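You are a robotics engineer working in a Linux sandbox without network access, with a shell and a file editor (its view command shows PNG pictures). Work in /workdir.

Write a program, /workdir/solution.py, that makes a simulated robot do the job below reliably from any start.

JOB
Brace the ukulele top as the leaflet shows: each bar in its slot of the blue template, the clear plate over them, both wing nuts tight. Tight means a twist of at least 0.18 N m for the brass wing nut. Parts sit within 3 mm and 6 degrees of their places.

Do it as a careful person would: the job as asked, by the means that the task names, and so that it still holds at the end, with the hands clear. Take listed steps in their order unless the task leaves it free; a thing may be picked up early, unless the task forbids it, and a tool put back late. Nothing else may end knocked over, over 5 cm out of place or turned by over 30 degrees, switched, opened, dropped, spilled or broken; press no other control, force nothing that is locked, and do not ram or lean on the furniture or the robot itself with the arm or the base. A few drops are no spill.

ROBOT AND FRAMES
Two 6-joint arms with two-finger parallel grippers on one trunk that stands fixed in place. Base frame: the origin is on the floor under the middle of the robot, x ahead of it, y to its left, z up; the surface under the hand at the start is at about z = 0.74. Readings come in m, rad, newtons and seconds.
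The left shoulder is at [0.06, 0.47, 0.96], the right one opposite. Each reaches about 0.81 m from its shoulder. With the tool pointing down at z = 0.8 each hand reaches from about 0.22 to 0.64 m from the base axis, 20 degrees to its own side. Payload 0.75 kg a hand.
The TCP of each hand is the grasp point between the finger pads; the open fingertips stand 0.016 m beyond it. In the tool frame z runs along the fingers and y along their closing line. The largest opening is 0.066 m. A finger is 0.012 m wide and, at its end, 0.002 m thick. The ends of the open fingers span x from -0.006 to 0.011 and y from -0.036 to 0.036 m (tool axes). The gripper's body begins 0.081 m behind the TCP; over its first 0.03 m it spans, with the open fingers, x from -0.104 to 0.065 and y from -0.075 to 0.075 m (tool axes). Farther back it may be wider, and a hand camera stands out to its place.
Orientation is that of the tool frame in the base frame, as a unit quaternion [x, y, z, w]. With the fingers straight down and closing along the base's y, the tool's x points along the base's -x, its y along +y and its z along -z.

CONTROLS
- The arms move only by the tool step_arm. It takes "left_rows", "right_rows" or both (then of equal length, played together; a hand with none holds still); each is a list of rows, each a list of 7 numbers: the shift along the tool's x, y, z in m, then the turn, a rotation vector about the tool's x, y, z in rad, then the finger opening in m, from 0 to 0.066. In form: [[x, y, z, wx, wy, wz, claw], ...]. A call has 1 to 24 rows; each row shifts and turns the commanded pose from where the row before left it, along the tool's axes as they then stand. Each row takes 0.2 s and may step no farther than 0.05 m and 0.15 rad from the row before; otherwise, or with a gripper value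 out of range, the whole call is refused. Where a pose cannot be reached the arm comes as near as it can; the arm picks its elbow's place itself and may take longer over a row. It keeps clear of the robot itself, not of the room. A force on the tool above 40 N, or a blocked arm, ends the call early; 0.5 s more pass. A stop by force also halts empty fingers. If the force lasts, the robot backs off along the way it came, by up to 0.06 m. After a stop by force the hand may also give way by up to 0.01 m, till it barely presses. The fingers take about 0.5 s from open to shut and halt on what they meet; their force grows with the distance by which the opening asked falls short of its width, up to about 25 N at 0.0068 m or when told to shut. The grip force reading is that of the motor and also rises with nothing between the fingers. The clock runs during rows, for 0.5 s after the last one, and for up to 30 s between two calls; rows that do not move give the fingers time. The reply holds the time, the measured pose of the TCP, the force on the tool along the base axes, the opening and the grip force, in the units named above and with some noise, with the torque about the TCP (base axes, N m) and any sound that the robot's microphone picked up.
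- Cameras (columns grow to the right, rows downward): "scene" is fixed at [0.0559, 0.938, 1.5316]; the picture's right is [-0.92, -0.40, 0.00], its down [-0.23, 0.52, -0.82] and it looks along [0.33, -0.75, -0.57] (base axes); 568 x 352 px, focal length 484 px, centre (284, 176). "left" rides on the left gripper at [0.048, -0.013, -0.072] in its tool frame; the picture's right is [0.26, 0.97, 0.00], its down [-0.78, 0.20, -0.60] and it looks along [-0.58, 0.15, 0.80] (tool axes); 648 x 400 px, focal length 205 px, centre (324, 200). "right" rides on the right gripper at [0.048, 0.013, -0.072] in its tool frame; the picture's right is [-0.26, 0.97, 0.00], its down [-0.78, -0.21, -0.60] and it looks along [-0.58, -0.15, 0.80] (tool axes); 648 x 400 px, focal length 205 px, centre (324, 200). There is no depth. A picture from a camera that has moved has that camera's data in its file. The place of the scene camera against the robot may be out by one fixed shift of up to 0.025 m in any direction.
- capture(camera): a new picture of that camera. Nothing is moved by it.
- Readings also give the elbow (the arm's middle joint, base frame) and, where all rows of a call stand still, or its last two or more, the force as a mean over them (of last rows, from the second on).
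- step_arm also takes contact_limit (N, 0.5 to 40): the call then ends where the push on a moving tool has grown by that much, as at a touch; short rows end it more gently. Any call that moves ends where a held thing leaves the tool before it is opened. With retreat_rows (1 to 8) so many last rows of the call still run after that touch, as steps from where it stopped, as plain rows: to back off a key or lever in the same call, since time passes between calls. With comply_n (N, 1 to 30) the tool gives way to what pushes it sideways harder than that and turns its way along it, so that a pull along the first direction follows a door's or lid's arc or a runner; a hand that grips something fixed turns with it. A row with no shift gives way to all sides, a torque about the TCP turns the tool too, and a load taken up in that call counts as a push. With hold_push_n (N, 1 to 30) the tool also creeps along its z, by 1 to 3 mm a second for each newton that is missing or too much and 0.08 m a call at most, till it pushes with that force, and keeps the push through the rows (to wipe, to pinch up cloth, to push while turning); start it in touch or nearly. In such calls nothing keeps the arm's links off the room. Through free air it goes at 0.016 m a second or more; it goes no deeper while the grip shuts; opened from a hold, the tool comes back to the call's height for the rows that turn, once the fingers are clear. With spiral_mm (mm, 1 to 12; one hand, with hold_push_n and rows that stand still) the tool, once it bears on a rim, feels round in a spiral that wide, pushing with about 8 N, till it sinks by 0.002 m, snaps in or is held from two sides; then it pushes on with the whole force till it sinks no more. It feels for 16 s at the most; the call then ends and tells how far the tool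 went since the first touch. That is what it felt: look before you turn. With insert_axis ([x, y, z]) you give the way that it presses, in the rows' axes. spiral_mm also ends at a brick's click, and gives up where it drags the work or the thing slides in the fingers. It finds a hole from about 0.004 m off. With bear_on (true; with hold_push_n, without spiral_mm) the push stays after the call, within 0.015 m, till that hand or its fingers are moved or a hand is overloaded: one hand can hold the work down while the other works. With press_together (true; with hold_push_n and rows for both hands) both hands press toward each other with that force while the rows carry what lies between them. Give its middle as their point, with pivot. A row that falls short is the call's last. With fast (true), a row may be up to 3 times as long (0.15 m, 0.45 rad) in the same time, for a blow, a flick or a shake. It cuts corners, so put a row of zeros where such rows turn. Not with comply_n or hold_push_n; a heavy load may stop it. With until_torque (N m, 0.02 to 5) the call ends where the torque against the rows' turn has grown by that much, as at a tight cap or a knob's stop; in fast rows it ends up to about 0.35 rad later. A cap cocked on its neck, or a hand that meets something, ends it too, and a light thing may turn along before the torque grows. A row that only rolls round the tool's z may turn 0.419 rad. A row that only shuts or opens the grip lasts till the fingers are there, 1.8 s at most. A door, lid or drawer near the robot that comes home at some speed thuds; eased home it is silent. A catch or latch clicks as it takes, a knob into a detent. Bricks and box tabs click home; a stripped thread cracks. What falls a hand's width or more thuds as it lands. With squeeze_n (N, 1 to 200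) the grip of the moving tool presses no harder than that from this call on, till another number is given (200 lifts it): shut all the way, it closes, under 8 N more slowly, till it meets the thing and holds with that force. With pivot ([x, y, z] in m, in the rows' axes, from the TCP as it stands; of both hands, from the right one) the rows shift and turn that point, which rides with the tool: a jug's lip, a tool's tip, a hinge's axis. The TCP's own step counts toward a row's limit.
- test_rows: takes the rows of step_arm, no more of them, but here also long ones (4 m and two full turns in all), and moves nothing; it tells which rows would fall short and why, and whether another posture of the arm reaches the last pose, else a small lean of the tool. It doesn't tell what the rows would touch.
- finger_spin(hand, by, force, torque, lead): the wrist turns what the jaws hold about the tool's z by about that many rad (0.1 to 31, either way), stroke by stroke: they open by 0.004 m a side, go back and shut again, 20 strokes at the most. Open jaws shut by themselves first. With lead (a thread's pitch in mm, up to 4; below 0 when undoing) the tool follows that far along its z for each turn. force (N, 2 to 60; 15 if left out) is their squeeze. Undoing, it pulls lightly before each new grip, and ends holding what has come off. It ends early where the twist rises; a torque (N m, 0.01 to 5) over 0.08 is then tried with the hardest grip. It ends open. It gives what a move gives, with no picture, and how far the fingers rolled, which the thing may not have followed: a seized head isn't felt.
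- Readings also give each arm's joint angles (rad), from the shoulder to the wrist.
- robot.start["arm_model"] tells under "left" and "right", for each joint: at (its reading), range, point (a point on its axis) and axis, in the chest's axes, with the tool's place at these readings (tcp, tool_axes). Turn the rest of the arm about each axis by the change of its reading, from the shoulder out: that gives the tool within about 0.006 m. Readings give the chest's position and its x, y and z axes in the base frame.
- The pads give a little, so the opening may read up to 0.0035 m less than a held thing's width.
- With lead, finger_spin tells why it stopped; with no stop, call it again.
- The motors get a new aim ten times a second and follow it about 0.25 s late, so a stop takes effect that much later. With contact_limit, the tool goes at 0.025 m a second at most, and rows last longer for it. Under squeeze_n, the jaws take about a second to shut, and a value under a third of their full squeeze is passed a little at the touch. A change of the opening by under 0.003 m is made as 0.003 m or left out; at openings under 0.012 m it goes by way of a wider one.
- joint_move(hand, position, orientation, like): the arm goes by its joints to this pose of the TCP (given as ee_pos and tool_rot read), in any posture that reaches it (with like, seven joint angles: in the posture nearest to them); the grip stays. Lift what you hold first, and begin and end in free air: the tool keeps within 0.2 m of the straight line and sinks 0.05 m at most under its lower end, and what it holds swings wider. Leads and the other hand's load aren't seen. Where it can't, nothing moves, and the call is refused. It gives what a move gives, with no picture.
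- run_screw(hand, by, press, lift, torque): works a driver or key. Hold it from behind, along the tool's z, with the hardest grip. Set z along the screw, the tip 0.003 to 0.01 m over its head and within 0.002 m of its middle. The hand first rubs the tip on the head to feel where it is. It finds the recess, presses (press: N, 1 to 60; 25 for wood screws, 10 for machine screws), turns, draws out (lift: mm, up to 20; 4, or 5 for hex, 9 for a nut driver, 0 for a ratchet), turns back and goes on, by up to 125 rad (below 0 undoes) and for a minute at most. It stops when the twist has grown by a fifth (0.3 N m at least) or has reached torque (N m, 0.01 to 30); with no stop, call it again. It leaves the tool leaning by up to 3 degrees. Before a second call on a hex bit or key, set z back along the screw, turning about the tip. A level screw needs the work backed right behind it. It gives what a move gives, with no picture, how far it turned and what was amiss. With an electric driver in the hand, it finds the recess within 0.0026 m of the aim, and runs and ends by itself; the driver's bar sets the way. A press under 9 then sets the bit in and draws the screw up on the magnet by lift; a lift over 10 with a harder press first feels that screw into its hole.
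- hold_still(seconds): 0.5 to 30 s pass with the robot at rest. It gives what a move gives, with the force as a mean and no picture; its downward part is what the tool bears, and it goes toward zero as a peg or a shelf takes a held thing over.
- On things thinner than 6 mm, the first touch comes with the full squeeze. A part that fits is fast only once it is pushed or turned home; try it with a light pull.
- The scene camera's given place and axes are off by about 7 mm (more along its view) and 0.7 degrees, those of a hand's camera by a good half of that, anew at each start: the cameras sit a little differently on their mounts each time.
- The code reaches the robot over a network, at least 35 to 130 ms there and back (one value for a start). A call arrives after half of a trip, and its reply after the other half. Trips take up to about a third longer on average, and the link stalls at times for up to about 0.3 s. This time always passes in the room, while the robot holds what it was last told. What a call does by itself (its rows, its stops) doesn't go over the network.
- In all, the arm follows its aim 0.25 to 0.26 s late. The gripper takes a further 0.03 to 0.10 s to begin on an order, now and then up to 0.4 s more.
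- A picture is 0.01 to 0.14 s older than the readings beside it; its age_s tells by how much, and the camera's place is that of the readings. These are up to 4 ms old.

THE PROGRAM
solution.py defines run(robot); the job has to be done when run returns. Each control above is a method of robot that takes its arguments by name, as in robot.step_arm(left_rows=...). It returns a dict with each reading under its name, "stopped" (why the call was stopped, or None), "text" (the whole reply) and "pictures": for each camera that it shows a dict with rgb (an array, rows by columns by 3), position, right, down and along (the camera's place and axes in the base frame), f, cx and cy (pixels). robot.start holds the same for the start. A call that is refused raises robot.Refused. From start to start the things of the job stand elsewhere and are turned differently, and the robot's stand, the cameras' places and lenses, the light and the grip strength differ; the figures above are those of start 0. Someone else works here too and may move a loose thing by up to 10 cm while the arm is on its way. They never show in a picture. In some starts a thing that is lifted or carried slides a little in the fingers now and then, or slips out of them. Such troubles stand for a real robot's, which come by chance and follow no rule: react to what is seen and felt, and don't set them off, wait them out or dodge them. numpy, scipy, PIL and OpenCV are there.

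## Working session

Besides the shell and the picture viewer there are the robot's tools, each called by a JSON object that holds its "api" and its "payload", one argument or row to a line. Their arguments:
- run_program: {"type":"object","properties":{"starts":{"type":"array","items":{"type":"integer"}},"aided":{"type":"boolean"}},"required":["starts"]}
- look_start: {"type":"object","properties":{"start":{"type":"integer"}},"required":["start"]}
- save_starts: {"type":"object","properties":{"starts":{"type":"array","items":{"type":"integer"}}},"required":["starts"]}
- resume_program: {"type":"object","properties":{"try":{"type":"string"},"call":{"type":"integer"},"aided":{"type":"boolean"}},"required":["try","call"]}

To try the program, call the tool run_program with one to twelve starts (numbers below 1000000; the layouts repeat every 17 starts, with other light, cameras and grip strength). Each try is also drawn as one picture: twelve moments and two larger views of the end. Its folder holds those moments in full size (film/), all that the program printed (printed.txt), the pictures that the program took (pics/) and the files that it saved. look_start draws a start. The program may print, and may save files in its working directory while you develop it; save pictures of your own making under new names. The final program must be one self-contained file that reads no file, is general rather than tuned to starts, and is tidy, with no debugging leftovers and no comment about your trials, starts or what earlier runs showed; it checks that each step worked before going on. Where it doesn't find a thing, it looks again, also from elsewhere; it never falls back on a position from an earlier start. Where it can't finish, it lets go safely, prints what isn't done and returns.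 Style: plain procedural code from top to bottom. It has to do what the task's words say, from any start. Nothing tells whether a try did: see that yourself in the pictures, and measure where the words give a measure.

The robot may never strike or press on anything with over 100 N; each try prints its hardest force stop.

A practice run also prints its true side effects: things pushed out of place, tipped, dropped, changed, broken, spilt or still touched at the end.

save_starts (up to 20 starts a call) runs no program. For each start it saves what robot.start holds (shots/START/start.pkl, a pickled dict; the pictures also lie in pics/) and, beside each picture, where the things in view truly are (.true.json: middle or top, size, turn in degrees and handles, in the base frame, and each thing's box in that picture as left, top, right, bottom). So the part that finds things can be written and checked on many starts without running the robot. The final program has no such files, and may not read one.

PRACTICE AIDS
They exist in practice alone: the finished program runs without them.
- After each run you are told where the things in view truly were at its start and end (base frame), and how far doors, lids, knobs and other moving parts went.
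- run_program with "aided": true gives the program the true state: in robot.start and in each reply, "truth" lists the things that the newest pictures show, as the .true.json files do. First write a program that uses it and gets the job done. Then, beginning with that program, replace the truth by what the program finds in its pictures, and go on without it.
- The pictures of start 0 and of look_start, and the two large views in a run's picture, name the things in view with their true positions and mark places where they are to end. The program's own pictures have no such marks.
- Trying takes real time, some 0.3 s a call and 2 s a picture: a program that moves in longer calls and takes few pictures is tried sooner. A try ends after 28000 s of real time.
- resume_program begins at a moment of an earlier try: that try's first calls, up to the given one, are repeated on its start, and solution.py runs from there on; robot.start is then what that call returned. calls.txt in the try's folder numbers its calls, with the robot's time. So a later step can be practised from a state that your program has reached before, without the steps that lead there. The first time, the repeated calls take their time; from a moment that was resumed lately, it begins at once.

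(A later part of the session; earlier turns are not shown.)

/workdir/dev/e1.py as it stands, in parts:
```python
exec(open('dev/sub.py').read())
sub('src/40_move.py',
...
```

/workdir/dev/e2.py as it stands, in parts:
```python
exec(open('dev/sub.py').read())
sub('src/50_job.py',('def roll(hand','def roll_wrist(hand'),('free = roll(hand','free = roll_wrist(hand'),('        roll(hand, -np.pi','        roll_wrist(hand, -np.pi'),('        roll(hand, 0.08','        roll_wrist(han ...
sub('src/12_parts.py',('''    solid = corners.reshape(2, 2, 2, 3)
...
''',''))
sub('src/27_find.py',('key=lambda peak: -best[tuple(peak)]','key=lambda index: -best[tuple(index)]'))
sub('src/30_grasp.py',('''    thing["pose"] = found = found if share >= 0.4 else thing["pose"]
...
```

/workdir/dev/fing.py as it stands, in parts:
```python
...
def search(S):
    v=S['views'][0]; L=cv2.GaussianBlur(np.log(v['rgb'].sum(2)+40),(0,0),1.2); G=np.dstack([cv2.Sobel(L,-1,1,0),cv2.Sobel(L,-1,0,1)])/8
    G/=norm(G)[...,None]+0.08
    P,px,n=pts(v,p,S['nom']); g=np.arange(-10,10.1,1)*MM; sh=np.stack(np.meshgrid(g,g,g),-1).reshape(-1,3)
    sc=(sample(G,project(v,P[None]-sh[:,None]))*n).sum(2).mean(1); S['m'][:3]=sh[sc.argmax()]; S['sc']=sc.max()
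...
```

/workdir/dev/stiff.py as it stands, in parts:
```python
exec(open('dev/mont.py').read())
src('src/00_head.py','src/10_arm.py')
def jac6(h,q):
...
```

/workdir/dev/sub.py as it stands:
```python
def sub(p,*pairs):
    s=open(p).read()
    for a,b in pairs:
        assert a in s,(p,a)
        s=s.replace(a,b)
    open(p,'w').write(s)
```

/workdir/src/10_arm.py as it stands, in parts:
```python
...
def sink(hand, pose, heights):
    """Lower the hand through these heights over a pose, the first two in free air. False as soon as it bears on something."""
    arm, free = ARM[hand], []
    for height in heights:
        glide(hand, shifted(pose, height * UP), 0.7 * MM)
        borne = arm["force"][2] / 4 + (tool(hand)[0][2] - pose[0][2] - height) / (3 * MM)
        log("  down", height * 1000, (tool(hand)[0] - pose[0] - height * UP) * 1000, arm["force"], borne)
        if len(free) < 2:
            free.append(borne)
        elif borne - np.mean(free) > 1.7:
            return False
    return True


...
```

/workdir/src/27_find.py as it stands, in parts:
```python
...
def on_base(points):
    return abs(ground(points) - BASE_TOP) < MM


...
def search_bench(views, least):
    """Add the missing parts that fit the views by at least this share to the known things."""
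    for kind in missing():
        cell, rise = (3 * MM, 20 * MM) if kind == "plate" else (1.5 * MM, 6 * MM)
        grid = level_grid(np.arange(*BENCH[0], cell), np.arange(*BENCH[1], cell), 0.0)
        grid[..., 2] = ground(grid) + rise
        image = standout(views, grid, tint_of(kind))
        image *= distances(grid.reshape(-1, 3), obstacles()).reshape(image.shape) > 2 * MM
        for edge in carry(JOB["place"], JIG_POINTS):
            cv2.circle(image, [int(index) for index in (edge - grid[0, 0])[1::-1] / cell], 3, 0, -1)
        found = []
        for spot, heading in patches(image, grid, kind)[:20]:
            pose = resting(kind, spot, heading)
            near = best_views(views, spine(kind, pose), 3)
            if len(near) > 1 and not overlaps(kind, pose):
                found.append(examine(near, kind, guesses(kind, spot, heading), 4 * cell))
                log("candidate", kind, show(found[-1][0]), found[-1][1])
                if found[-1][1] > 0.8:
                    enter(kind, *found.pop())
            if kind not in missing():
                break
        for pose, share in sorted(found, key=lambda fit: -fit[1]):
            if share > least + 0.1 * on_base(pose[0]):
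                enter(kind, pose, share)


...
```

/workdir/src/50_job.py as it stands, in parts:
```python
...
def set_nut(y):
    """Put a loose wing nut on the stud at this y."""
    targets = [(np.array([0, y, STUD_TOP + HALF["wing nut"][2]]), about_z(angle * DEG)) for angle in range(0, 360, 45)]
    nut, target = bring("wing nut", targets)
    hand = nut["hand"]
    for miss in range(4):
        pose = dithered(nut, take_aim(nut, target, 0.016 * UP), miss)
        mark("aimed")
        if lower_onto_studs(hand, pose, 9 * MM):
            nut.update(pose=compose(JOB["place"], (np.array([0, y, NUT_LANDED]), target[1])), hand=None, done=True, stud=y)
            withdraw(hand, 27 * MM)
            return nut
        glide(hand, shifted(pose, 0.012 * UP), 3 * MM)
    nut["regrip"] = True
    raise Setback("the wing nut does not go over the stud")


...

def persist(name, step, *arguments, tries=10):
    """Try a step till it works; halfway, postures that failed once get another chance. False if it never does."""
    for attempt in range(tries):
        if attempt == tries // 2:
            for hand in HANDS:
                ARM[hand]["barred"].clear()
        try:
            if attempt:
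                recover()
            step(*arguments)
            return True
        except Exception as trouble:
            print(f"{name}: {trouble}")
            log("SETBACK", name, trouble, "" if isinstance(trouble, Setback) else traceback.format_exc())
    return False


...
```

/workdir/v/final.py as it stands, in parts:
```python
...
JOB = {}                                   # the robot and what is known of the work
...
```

```bash
cd /workdir; cat > dev/t82.py <<'E'
import re,glob,numpy as np
rows=[]
for f in sorted(glob.glob('runs/02[4-9]_start*/log.txt')+glob.glob('runs/03*_start*/log.txt')):
    L=open(f).read().splitlines(); last=None
    for i,l in enumerate(L):
        if '] grip wing nut' in l: last=(i,l)
        if '] aim ' in l and last and i-last[0]<=1:
            m=re.search(r'aim \(([-\d.]+),([-\d.]+),([-\d.]+) y([-\d.]+) p([-\d.]+) r([-\d.]+)',l)
            g=re.search(r'\(([-\d.]+),([-\d.]+),([-\d.]+) y([-\d.]+)',last[1])
            res='?'; downs=[]
            for k in L[i+1:]:
                if '  down' in k: downs.append(k)
                if '] aim ' in k or 'does not go over' in k: res='miss'; break
                if 'nut seen' in k: res='ok' if float(k.split('nut seen')[1].split()[0])>0.45 else 'FALSE'; break
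                if 'SETBACK' in k: res='setback'; break
            a=[float(x) for x in m.groups()] if m else None
            f0=[float(d.split()[-1]) for d in downs[:2]]
            rows.append((f.split('/')[1],float(g.group(2))>0,float(g.group(4)),a,res,f0))
import collections
def cls(a): return 'none' if a is None else 't<0.7' if np.hypot(a[4],a[5])<0.7 else 't<1.2' if np.hypot(a[4],a[5])<1.2 else 't>1.2'
print(collections.Counter((cls(r[3]),r[4]) for r in rows))
for r in rows:
    if r[4]!='ok' or cls(r[3]) in('none','t>1.2'): print(r)
print('heading ok',collections.Counter((r[1],round(r[2]/45)*45,r[4]) for r in rows))
print(np.percentile([max(r[5]) for r in rows if r[5] and r[4]=='ok'],[5,50,90,99,100]))
E
python3 dev/t82.py; sed -n 100,129p src/20_sight.py; sed -n 156,217p src/20_sight.py
```

```text
Counter({('t<0.7', 'ok'): 52, ('t<0.7', 'miss'): 22, ('t<1.2', 'miss'): 10, ('t<1.2', 'ok'): 9, ('t>1.2', 'miss'): 7, ('none', 'miss'): 5, ('none', 'ok'): 2, ('t>1.2', 'FALSE'): 1, ('t>1.2', 'ok'): 1})
('025_start72', False, -44.3, [1.1, -0.5, -0.6, 0.1, -0.2, 0.2], 'miss', [0.385, 0.485])
('026_start68', False, 135.1, [1.0, -0.5, -0.4, -0.0, -0.3, 0.2], 'miss', [0.585, 0.298])
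('026_start68', False, 134.7, [1.2, -0.4, -0.5, -0.1, -0.2, 0.3], 'miss', [0.127, 0.355])
('026_start69', False, 88.2, [1.3, 0.5, -0.6, 0.1, 0.1, 0.2], 'miss', [0.298, 0.939])
('026_start69', False, 89.3, None, 'miss', [-1.353, -1.138])
('026_start69', False, 88.7, None, 'ok', [-0.097, 0.387])
('026_start71', False, -179.9, [0.2, 1.1, -2.0, -0.1, -0.8, 0.1], 'miss', [0.711, 0.362])
('026_start71', False, 179.9, [0.4, 1.2, -1.8, -0.1, -0.8, 0.2], 'miss', [0.621, 0.824])
('026_start71', False, 180.0, [-0.2, 0.8, -1.9, -0.1, -1.1, -0.1], 'miss', [0.119, 0.724])
('026_start75', True, 45.1, [0.2, -1.4, -1.2, 0.0, -0.2, 0.1], 'miss', [0.284, 0.01])
('026_start76', False, 45.0, [0.0, 0.6, -0.6, 0.0, 0.6, 0.2], 'miss', [0.984, 1.108])
('026_start77', False, -134.9, [-0.8, -1.3, 0.9, 0.0, -0.8, -0.5], 'miss', [-0.116, 0.425])
('026_start84', False, 88.9, [0.4, -0.1, 0.0, -0.1, -0.1, 0.1], 'miss', [-0.273, -0.233])
('029_start74', False, 89.7, None, 'ok', [-0.235, 0.445])
('029_start88', True, -44.1, [0.0, -0.5, 0.0, -0.0, 0.4, -0.3], 'miss', [0.907, 0.831])
('029_start88', True, -44.5, [0.3, -0.3, -0.4, 0.0, 0.1, -0.0], 'miss', [0.724, 0.563])
('029_start88', True, -45.0, [0.6, -0.6, -0.2, 0.0, 0.2, -0.1], 'miss', [0.307, 0.495])
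('029_start88', True, -44.9, [0.6, -0.2, -0.1, 0.0, 0.1, -0.0], 'miss', [0.012, 0.36])
('030_start93', True, -180.0, [0.3, -0.8, -0.1, -0.3, 0.0, -0.4], 'miss', [1.094, 1.579])
('033_start112', False, 179.8, [0.5, 0.7, -1.8, -0.1, -0.7, 0.1], 'miss', [0.825, 1.103])
('033_start112', False, -179.9, [0.3, 0.6, -1.7, -0.1, -0.8, 0.0], 'miss', [0.692, 1.32])
('033_start112', False, -180.0, [0.2, 0.8, -1.9, -0.1, -0.8, 0.1], 'miss', [1.177, 1.927])
('033_start112', False, -179.3, [0.2, 0.6, -2.1, -0.1, -0.8, 0.0], 'miss', [0.726, 0.608])
('033_start112', True, -134.9, [1.4, -0.3, 0.0, 0.5, 0.1, -0.7], 'miss', [0.104, 1.028])
('033_start112', True, -133.8, [1.3, -0.0, 0.3, 0.6, 0.4, -0.9], 'miss', [0.564, 0.79])
('033_start112', True, -134.0, [0.9, 0.1, -0.4, 0.6, 0.1, -0.6], 'miss', [0.29, 0.275])
('033_start112', True, -133.8, [0.3, 0.7, -2.1, 0.3, 0.1, -0.1], 'miss', [0.34, 1.733])
('033_start113', True, 135.2, [-0.1, 0.4, -0.0, -0.1, -0.2, 0.3], 'miss', [0.719, 0.775])
('033_start114', True, -45.4, [-0.3, -0.9, -0.2, -0.1, 0.5, -0.2], 'miss', [-0.393, -0.007])
('033_start116', True, 44.6, [1.5, 0.3, -0.6, 0.3, 0.3, -0.6], 'miss', [0.177, 1.156])
('033_start119', False, 134.6, [3.3, -0.6, -4.1, 1.3, 0.2, 2.1], 'miss', [5.655, 6.477])
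('035_start132', False, 46.5, [2.6, 0.1, -1.0, 1.3, 0.3, 0.3], 'miss', [0.231, 0.27])
('035_start132', False, 46.3, [2.6, -0.1, -1.4, 1.2, 0.4, 0.3], 'miss', [-0.293, 0.081])
('035_start132', False, 46.9, [2.7, -0.3, -1.0, 1.1, 0.2, 0.2], 'miss', [0.398, 0.458])
('035_start132', True, 46.2, [3.9, -5.2, -0.6, -1.4, -2.3, -3.5], 'FALSE', [5.461, 6.167])
('035_start132', True, -133.1, [1.6, 2.5, 1.6, 1.8, 0.1, -1.7], 'miss', [1.115, 1.955])
('035_start132', True, -132.4, [2.1, 2.4, 1.7, 1.8, -0.1, -1.8], 'miss', [1.515, 2.372])
('035_start132', True, -133.5, [1.8, 2.3, 1.7, 1.8, 0.2, -1.6], 'miss', [0.394, 0.824])
('035_start132', True, -133.0, [4.5, 4.0, -2.5, 1.4, 0.2, -0.3], 'miss', [0.559, 1.796])
('035_start132', True, -133.2, None, 'miss', [0.053, 0.179])
('035_start132', True, -134.0, None, 'miss', [0.139, 0.244])
('035_start132', True, -133.2, None, 'miss', [-0.07, 0.481])
('035_start132', True, -133.8, None, 'miss', [0.239, 0.506])
('035_start132', True, 46.7, [1.8, 2.1, 2.7, 1.8, -0.2, -2.2], 'miss', [0.422, 1.17])
('035_start132', True, 46.8, [2.1, 2.3, 1.7, 1.8, 0.1, -1.8], 'miss', [0.396, 0.837])
('035_start132', True, 46.8, [2.4, 2.1, 2.2, 1.9, -0.1, -2.0], 'miss', [0.591, 1.1])
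('035_start132', True, 47.1, [2.1, 2.1, 2.0, 1.8, 0.1, -1.9], 'ok', [0.611, 0.502])
('035_start133', True, -134.8, [1.0, -1.5, -1.9, -0.2, -0.4, 0.0], 'miss', [0.314, 0.471])
heading ok Counter({(True, -135, 'miss'): 13, (False, 45, 'ok'): 12, (True, 90, 'ok'): 7, (True, 135, 'ok'): 7, (False, 135, 'ok'): 6, (True, -45, 'ok'): 5, (False, -135, 'ok'): 5, (True, 45, 'miss'): 5, (True, 45, 'ok'): 5, (True, -45, 'miss'): 5, (False, 90, 'ok'): 4, (False, -180, 'miss'): 4, (False, 45, 'miss'): 4, (True, -135, 'ok'): 4, (False, -45, 'ok'): 3, (False, 135, 'miss'): 3, (False, 90, 'miss'): 3, (False, 180, 'miss'): 3, (True, -90, 'ok'): 3, (False, -45, 'miss'): 1, (False, -180, 'ok'): 1, (False, -135, 'miss'): 1, (False, 0, 'ok'): 1, (True, -180, 'miss'): 1, (True, -180, 'ok'): 1, (True, 135, 'miss'): 1, (True, 45, 'FALSE'): 1})
[0.14465 0.6015  1.05    1.1877  1.194  ]
    spots = pixels[:, None] + normals[:, None] * steps[:, None]
    colours = np.maximum(sample(view["rgb"], spots, cv2.INTER_CUBIC), 0)
    slope = 3 * norm(ndimage.gaussian_filter1d(colours, 2, axis=1, order=1))
    shade = ndimage.uniform_filter1d((tones(colours) * tint[:, None]).sum(2), 5, axis=1)
    merit = slope / (slope + 0.06 * ndimage.uniform_filter1d(norm(colours), 15, axis=1) + 2.5)
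    merit *= tint_gate(np.roll(shade, -9, 1) - np.roll(shade, 6, 1)) * (abs(steps) <= span)
    merit *= (slope >= np.roll(slope, 1, 1)) * (slope > np.roll(slope, -1, 1)) * (sample(view["clear"], spots) > 0.99)
    best = np.argmax(merit * np.exp(-0.35 * (steps / span) ** 2), 1)
    return pixels + normals * (steps[0] + peak(slope, best) / 3)[:, None], merit[np.arange(len(pixels)), best]


def robust_step(jacobian, misses, scale, stiffness, pull, trust=1.0):
    """The step that best removes the misses, with little heed to outliers. A prior of the given
    stiffness draws it toward pull. Returns it with its information matrix."""
    step = np.zeros(jacobian.shape[1])
    for _ in range(5):
        weighted = jacobian * (trust / (scale ** 2 + (misses + jacobian @ step) ** 2))[:, None]
        information = weighted.T @ jacobian
        step = np.linalg.solve(information + stiffness, stiffness @ pull - weighted.T @ misses)
    return step, information


def edge_jacobian(view, points, normals, pivot):
    """How far edge points move along their picture normals when nudged about a pivot."""
    position, axes = view["camera"]
    local = (points - position) @ axes
    slope = np.c_[normals, -(normals * local[:, :2]).sum(1) / local[:, 2]] * view["f"] / local[:, 2:] @ axes.T
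    return np.c_[slope, np.cross(points - pivot, slope)]


def search_jig(view, reach):
    """Find the template within reach of the world's origin, for a roughly known camera pose."""
    cell = 2 * MM
    axis = np.arange(-reach - 0.16, reach + 0.16, cell)
    pixels = project(view, level_grid(axis, axis, TEMPLATE_TOP))
    colours = sample(view["rgb"], pixels)
    warmth = np.log((colours[..., 0] + 12) / (colours[..., 2] + 12))
    valid = (sample(view["clear"], pixels) > 0.99) & (colours.max(2) > 30)
    slopes = [ndimage.gaussian_filter(warmth, 1.2, order=order) for order in ((1, 0), (0, 1))]
    gain = ndimage.binary_erosion(valid, iterations=2) / (np.hypot(*slopes) + 0.03)
    slopes = np.dstack([slope * gain for slope in slopes]).astype(np.float32)
    matches = []
    for heading in np.arange(-30, 31, 4) * DEG:
        for scale in (0.95, 1.0, 1.05):
            blue, axes = JIG_OWNER > -2, about_z(heading)
            cells = np.round(scale * JIG_POINTS[blue] @ axes.T / cell).astype(int) + 80
            pattern = np.zeros((161, 161, 2), np.float32)
            pattern[cells[:, 0], cells[:, 1]] = (JIG_NORMALS[blue] @ axes.T)[:, :2]
            match = cv2.matchTemplate(slopes, pattern, cv2.TM_CCORR)
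            i, j = np.unravel_index(match.argmax(), match.shape)
            matches.append((match[i, j], heading, scale, np.array([axis[i + 80], axis[j + 80], TEMPLATE_TOP])))
    start, results = view["camera"], []
    for _, heading, scale, middle in sorted(matches, key=lambda found: -found[0])[:4]:
        back = about_z(-heading)
        view["camera"] = back @ (start[0] - middle) / scale + TEMPLATE_TOP * UP, back @ start[1]
        results.append((*track_jig(view, (8, 6, 6, 4, 4, 3, 2, 2), (0.03, 0.1)), view["camera"]))
    *best, view["camera"] = max(results, key=lambda result: result[0])
    return best


def camera_mount(hand, fit=None):
    return nudged(ARM[hand]["mount"], (ARM[hand]["fit"] if fit is None else fit)[MOUNT])


def camera_at(hand, q, fit=None):
    return compose(tool_at(hand, q, fit), camera_mount(hand, fit))


def calibrate(hand):
    """Fit the arm's errors to all its sightings of the jig and of its own fingertips."""
    arm = ARM[hand]

    def misses(scaled):
        fit = scaled * PRIOR
        parts = [weight @ difference(camera_at(hand, q, fit), seen) for q, seen, weight in arm["sightings"]]
        parts += [weight @ difference(camera_mount(hand, fit), seen) for seen, weight in arm["tips"]]
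        return np.concatenate([scaled] + parts)

    arm["fit"] = least_squares(misses, arm["fit"] / PRIOR, loss="soft_l1", f_scale=2, max_nfev=8, xtol=1e-3).x * PRIOR


def make_view(hand, picture):
    """A hand camera's picture, with the camera's pose as the arm's readings give it."""
    arm = ARM[hand]
    view = {"hand": hand, "rgb": np.asarray(picture["rgb"], np.uint8), "f": picture["f"], "q": arm["q"],
            "centre": np.array([picture["cx"], picture["cy"]]) - 0.5, "gap": arm["gap"],
            "camera": camera_at(hand, arm["q"])}
    other = both_fingers(FINGER, ARM[OTHER[hand]]["gap"]) + GRIPPER
    view["clear"] = clear_of_fingers(view) * (1 - mask_of(view, other, tool(OTHER[hand]), 3))
    return view
```

```bash
cd /workdir; cat > dev/t83.py <<'E'
import re,glob,numpy as np
out=[]
for f in sorted(glob.glob('runs/02[4-9]_start*/log.txt')+glob.glob('runs/03*_start*/log.txt')):
    L=open(f).read().splitlines()
    for i,l in enumerate(L):
        if '  down' in l and '  down' not in L[i-1] and i+1<len(L) and '  down' in L[i+1]:
            kind='drag' if 'down 9' in l else 'plate' if any('watched' in k for k in L[i-3:i]) else 'nut'
            out.append((kind,(float(l.split()[-1])+float(L[i+1].split()[-1]))/2,f))
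for k in ('drag','plate','nut'):
    v=sorted(o[1] for o in out if o[0]==k); print(k,len(v),np.round(v[:2],2),np.round(v[-8:],2))
E
python3 dev/t83.py
cat > dev/p92.py <<'E'
exec(open('dev/sub.py').read())
sub('src/10_arm.py',
 ('''    """Lower the hand through these heights over a pose, the first two in free air. False as soon as it bears on something."""''',
  '''    """Lower the hand through these heights over a pose, the first two meant to be in free air.
    False as soon as it bears on something."""'''),
 ('elif borne - np.mean(free) > 1.7:','elif borne - min(np.mean(free), 2.0) > 1.7:'))
sub('src/27_find.py',
 ('''        for pose, share in sorted(found, key=lambda fit: -fit[1]):
''','''        for pose, share in sorted(found, key=lambda fit: 0.1 * on_base(fit[0][0]) - fit[1]):
'''))
sub('src/50_job.py',
 ('''    """Put a loose wing nut on the stud at this y."""''','''    """Put a loose wing nut on the stud at this y. Each round of misses widens the search."""'''),
 ('''    hand = nut["hand"]
    for miss in range(4):
        pose''','''    hand, rounds = nut["hand"], nut.get("rounds", 0)
    for miss in [0, *(np.arange(1, 4) + 3 * (rounds % 4))]:
        pose'''),
 ('''    nut["regrip"] = True
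''','''    nut.update(regrip=True, rounds=rounds + 1)
'''))
E
python3 dev/p92.py; python3 dev/final.py /workdir/solution.py; python3 -m py_compile solution.py; diff v/final_0540.py solution.py
```

```text
drag 36 [-0.75 -0.74] [0.86 0.88 0.88 0.98 1.06 1.33 1.38 1.57]
plate 43 [-0.66 -0.5 ] [0.27 0.29 0.37 0.41 0.43 0.44 0.45 0.58]
nut 106 [-1.25 -0.65] [1.05 1.18 1.34 1.54 1.55 1.94 5.81 6.07]
unused top {'run'}
UNDEFINED in persist {'tries'}
/workdir/solution.py 2276 lines; longest 160
285c285,286
<     """Lower the hand through these heights over a pose, the first two in free air. False as soon as it bears on something."""
---
>     """Lower the hand through these heights over a pose, the first two meant to be in free air.
>     False as soon as it bears on something."""
292c293
<         elif borne - np.mean(free) > 1.7:
---
>         elif borne - min(np.mean(free), 2.0) > 1.7:
1146c1147
<             or any(norm(pose[0] - spot) < 8 * MM for spot in JOB["barren"]))
---
>             or any(norm((spine(kind, pose) if kind == sought else pose[0]) - spot).min() < 8 * MM for sought, spot in JOB["barren"]))
1169c1170
<         for pose, share in sorted(found, key=lambda fit: -fit[1]):
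---
>         for pose, share in sorted(found, key=lambda fit: 0.1 * on_base(fit[0][0]) - fit[1]):
1285c1286
<         JOB["barren"].append(pose[0])
---
>         JOB["barren"].append((kind, pose[0]))
1522c1523,1524
<     part just seen from both sides, the hand goes by those views."""
---
>     part just seen from both sides, the hand goes by those views. What is in doubt or was missed
>     before is struck off if the fingers find nothing."""
1539,1540c1541,1542
<         if thing["share"] < 0.65:
<             JOB["barren"].append(thing["pose"][0])
---
>         if thing["share"] < 0.65 or share < 0.4 or thing.get("missed"):
>             JOB["barren"].append((kind, thing["pose"][0]))
1541a1544
>         thing["missed"] = True
1543c1546
<     thing.update(hand=hand, grip=grip, taken=aim_of(hand))
---
>     thing.update(hand=hand, grip=grip, taken=aim_of(hand), missed=False)
2112c2115
<     """Put a loose wing nut on the stud at this y."""
---
>     """Put a loose wing nut on the stud at this y. Each round of misses widens the search."""
2115,2116c2118,2119
<     hand = nut["hand"]
<     for miss in range(4):
---
>     hand, rounds = nut["hand"], nut.get("rounds", 0)
>     for miss in [0, *(np.arange(1, 4) + 3 * (rounds % 4))]:
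2123c2126
<     nut["regrip"] = True
---
>     nut.update(regrip=True, rounds=rounds + 1)
```

```bash
cd /workdir; cat > dev/p93.py <<'E'
exec(open('dev/sub.py').read())
sub('src/50_job.py',
 ('*arguments, tries=10):','*arguments, tries=12):'),
 ('''halfway, postures that failed once get another chance. False if it never does."""''','''halfway, postures and spots that were ruled out get another chance.
    False if it never does."""'''),
 ('''        if attempt == tries // 2:
''','''        if attempt == tries // 2:
            JOB["barren"].clear()
'''))
E
python3 dev/p93.py; python3 dev/final.py /workdir/solution.py; python3 -m py_compile solution.py; sed -n '/^def persist/,$p' solution.py; cp -r src src_bak_0926; cp solution.py v/final_0926.py; md5sum solution.py
```

```text
unused top {'run'}
UNDEFINED in persist {'tries'}
/workdir/solution.py 2278 lines; longest 160
def persist(name, step, *arguments, tries=12):
    """Try a step till it works; halfway, postures and spots that were ruled out get another chance.
    False if it never does."""
    for attempt in range(tries):
        if attempt == tries // 2:
            JOB["barren"].clear()
            for hand in HANDS:
                ARM[hand]["barred"].clear()
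        try:
            if attempt:
                recover()
            step(*arguments)
            return True
        except Exception as trouble:
            print(f"{name}: {trouble}")
    return False


def run(robot):
    begin(robot)
    steps = [("finding the jig and the parts", get_ready)]
    steps += [(f"{slot[0]} in slot {number + 1}", seat_bar, number) for number, slot in enumerate(SLOTS)]
    steps += [("bottles back in place", return_bottles), ("check of the bars", check_bars), ("clear plate", lay_plate)]
    steps += [("right wing nut on its stud", nut_on, "right"), ("left wing nut on its stud", nut_on, "left"),
              ("right wing nut run down", snug_nut, "right"), ("left wing nut tight", tighten_nut, "left"),
              ("right wing nut tight", tighten_nut, "right"), ("check of both wing nuts", confirm_nuts)]
    while steps and persist(*steps[0]):
        steps.pop(0)
    clear = persist("taking the hands away", let_go, tries=3)
    undone = [step[0] for step in steps] + ["taking the hands away"] * (not clear)
    print("Not done: " + "; ".join(undone) if undone else "Done: the top is braced and both wing nuts are tight.")
548ed83f461c6c1df46bdc2cdbd07368  solution.py
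```

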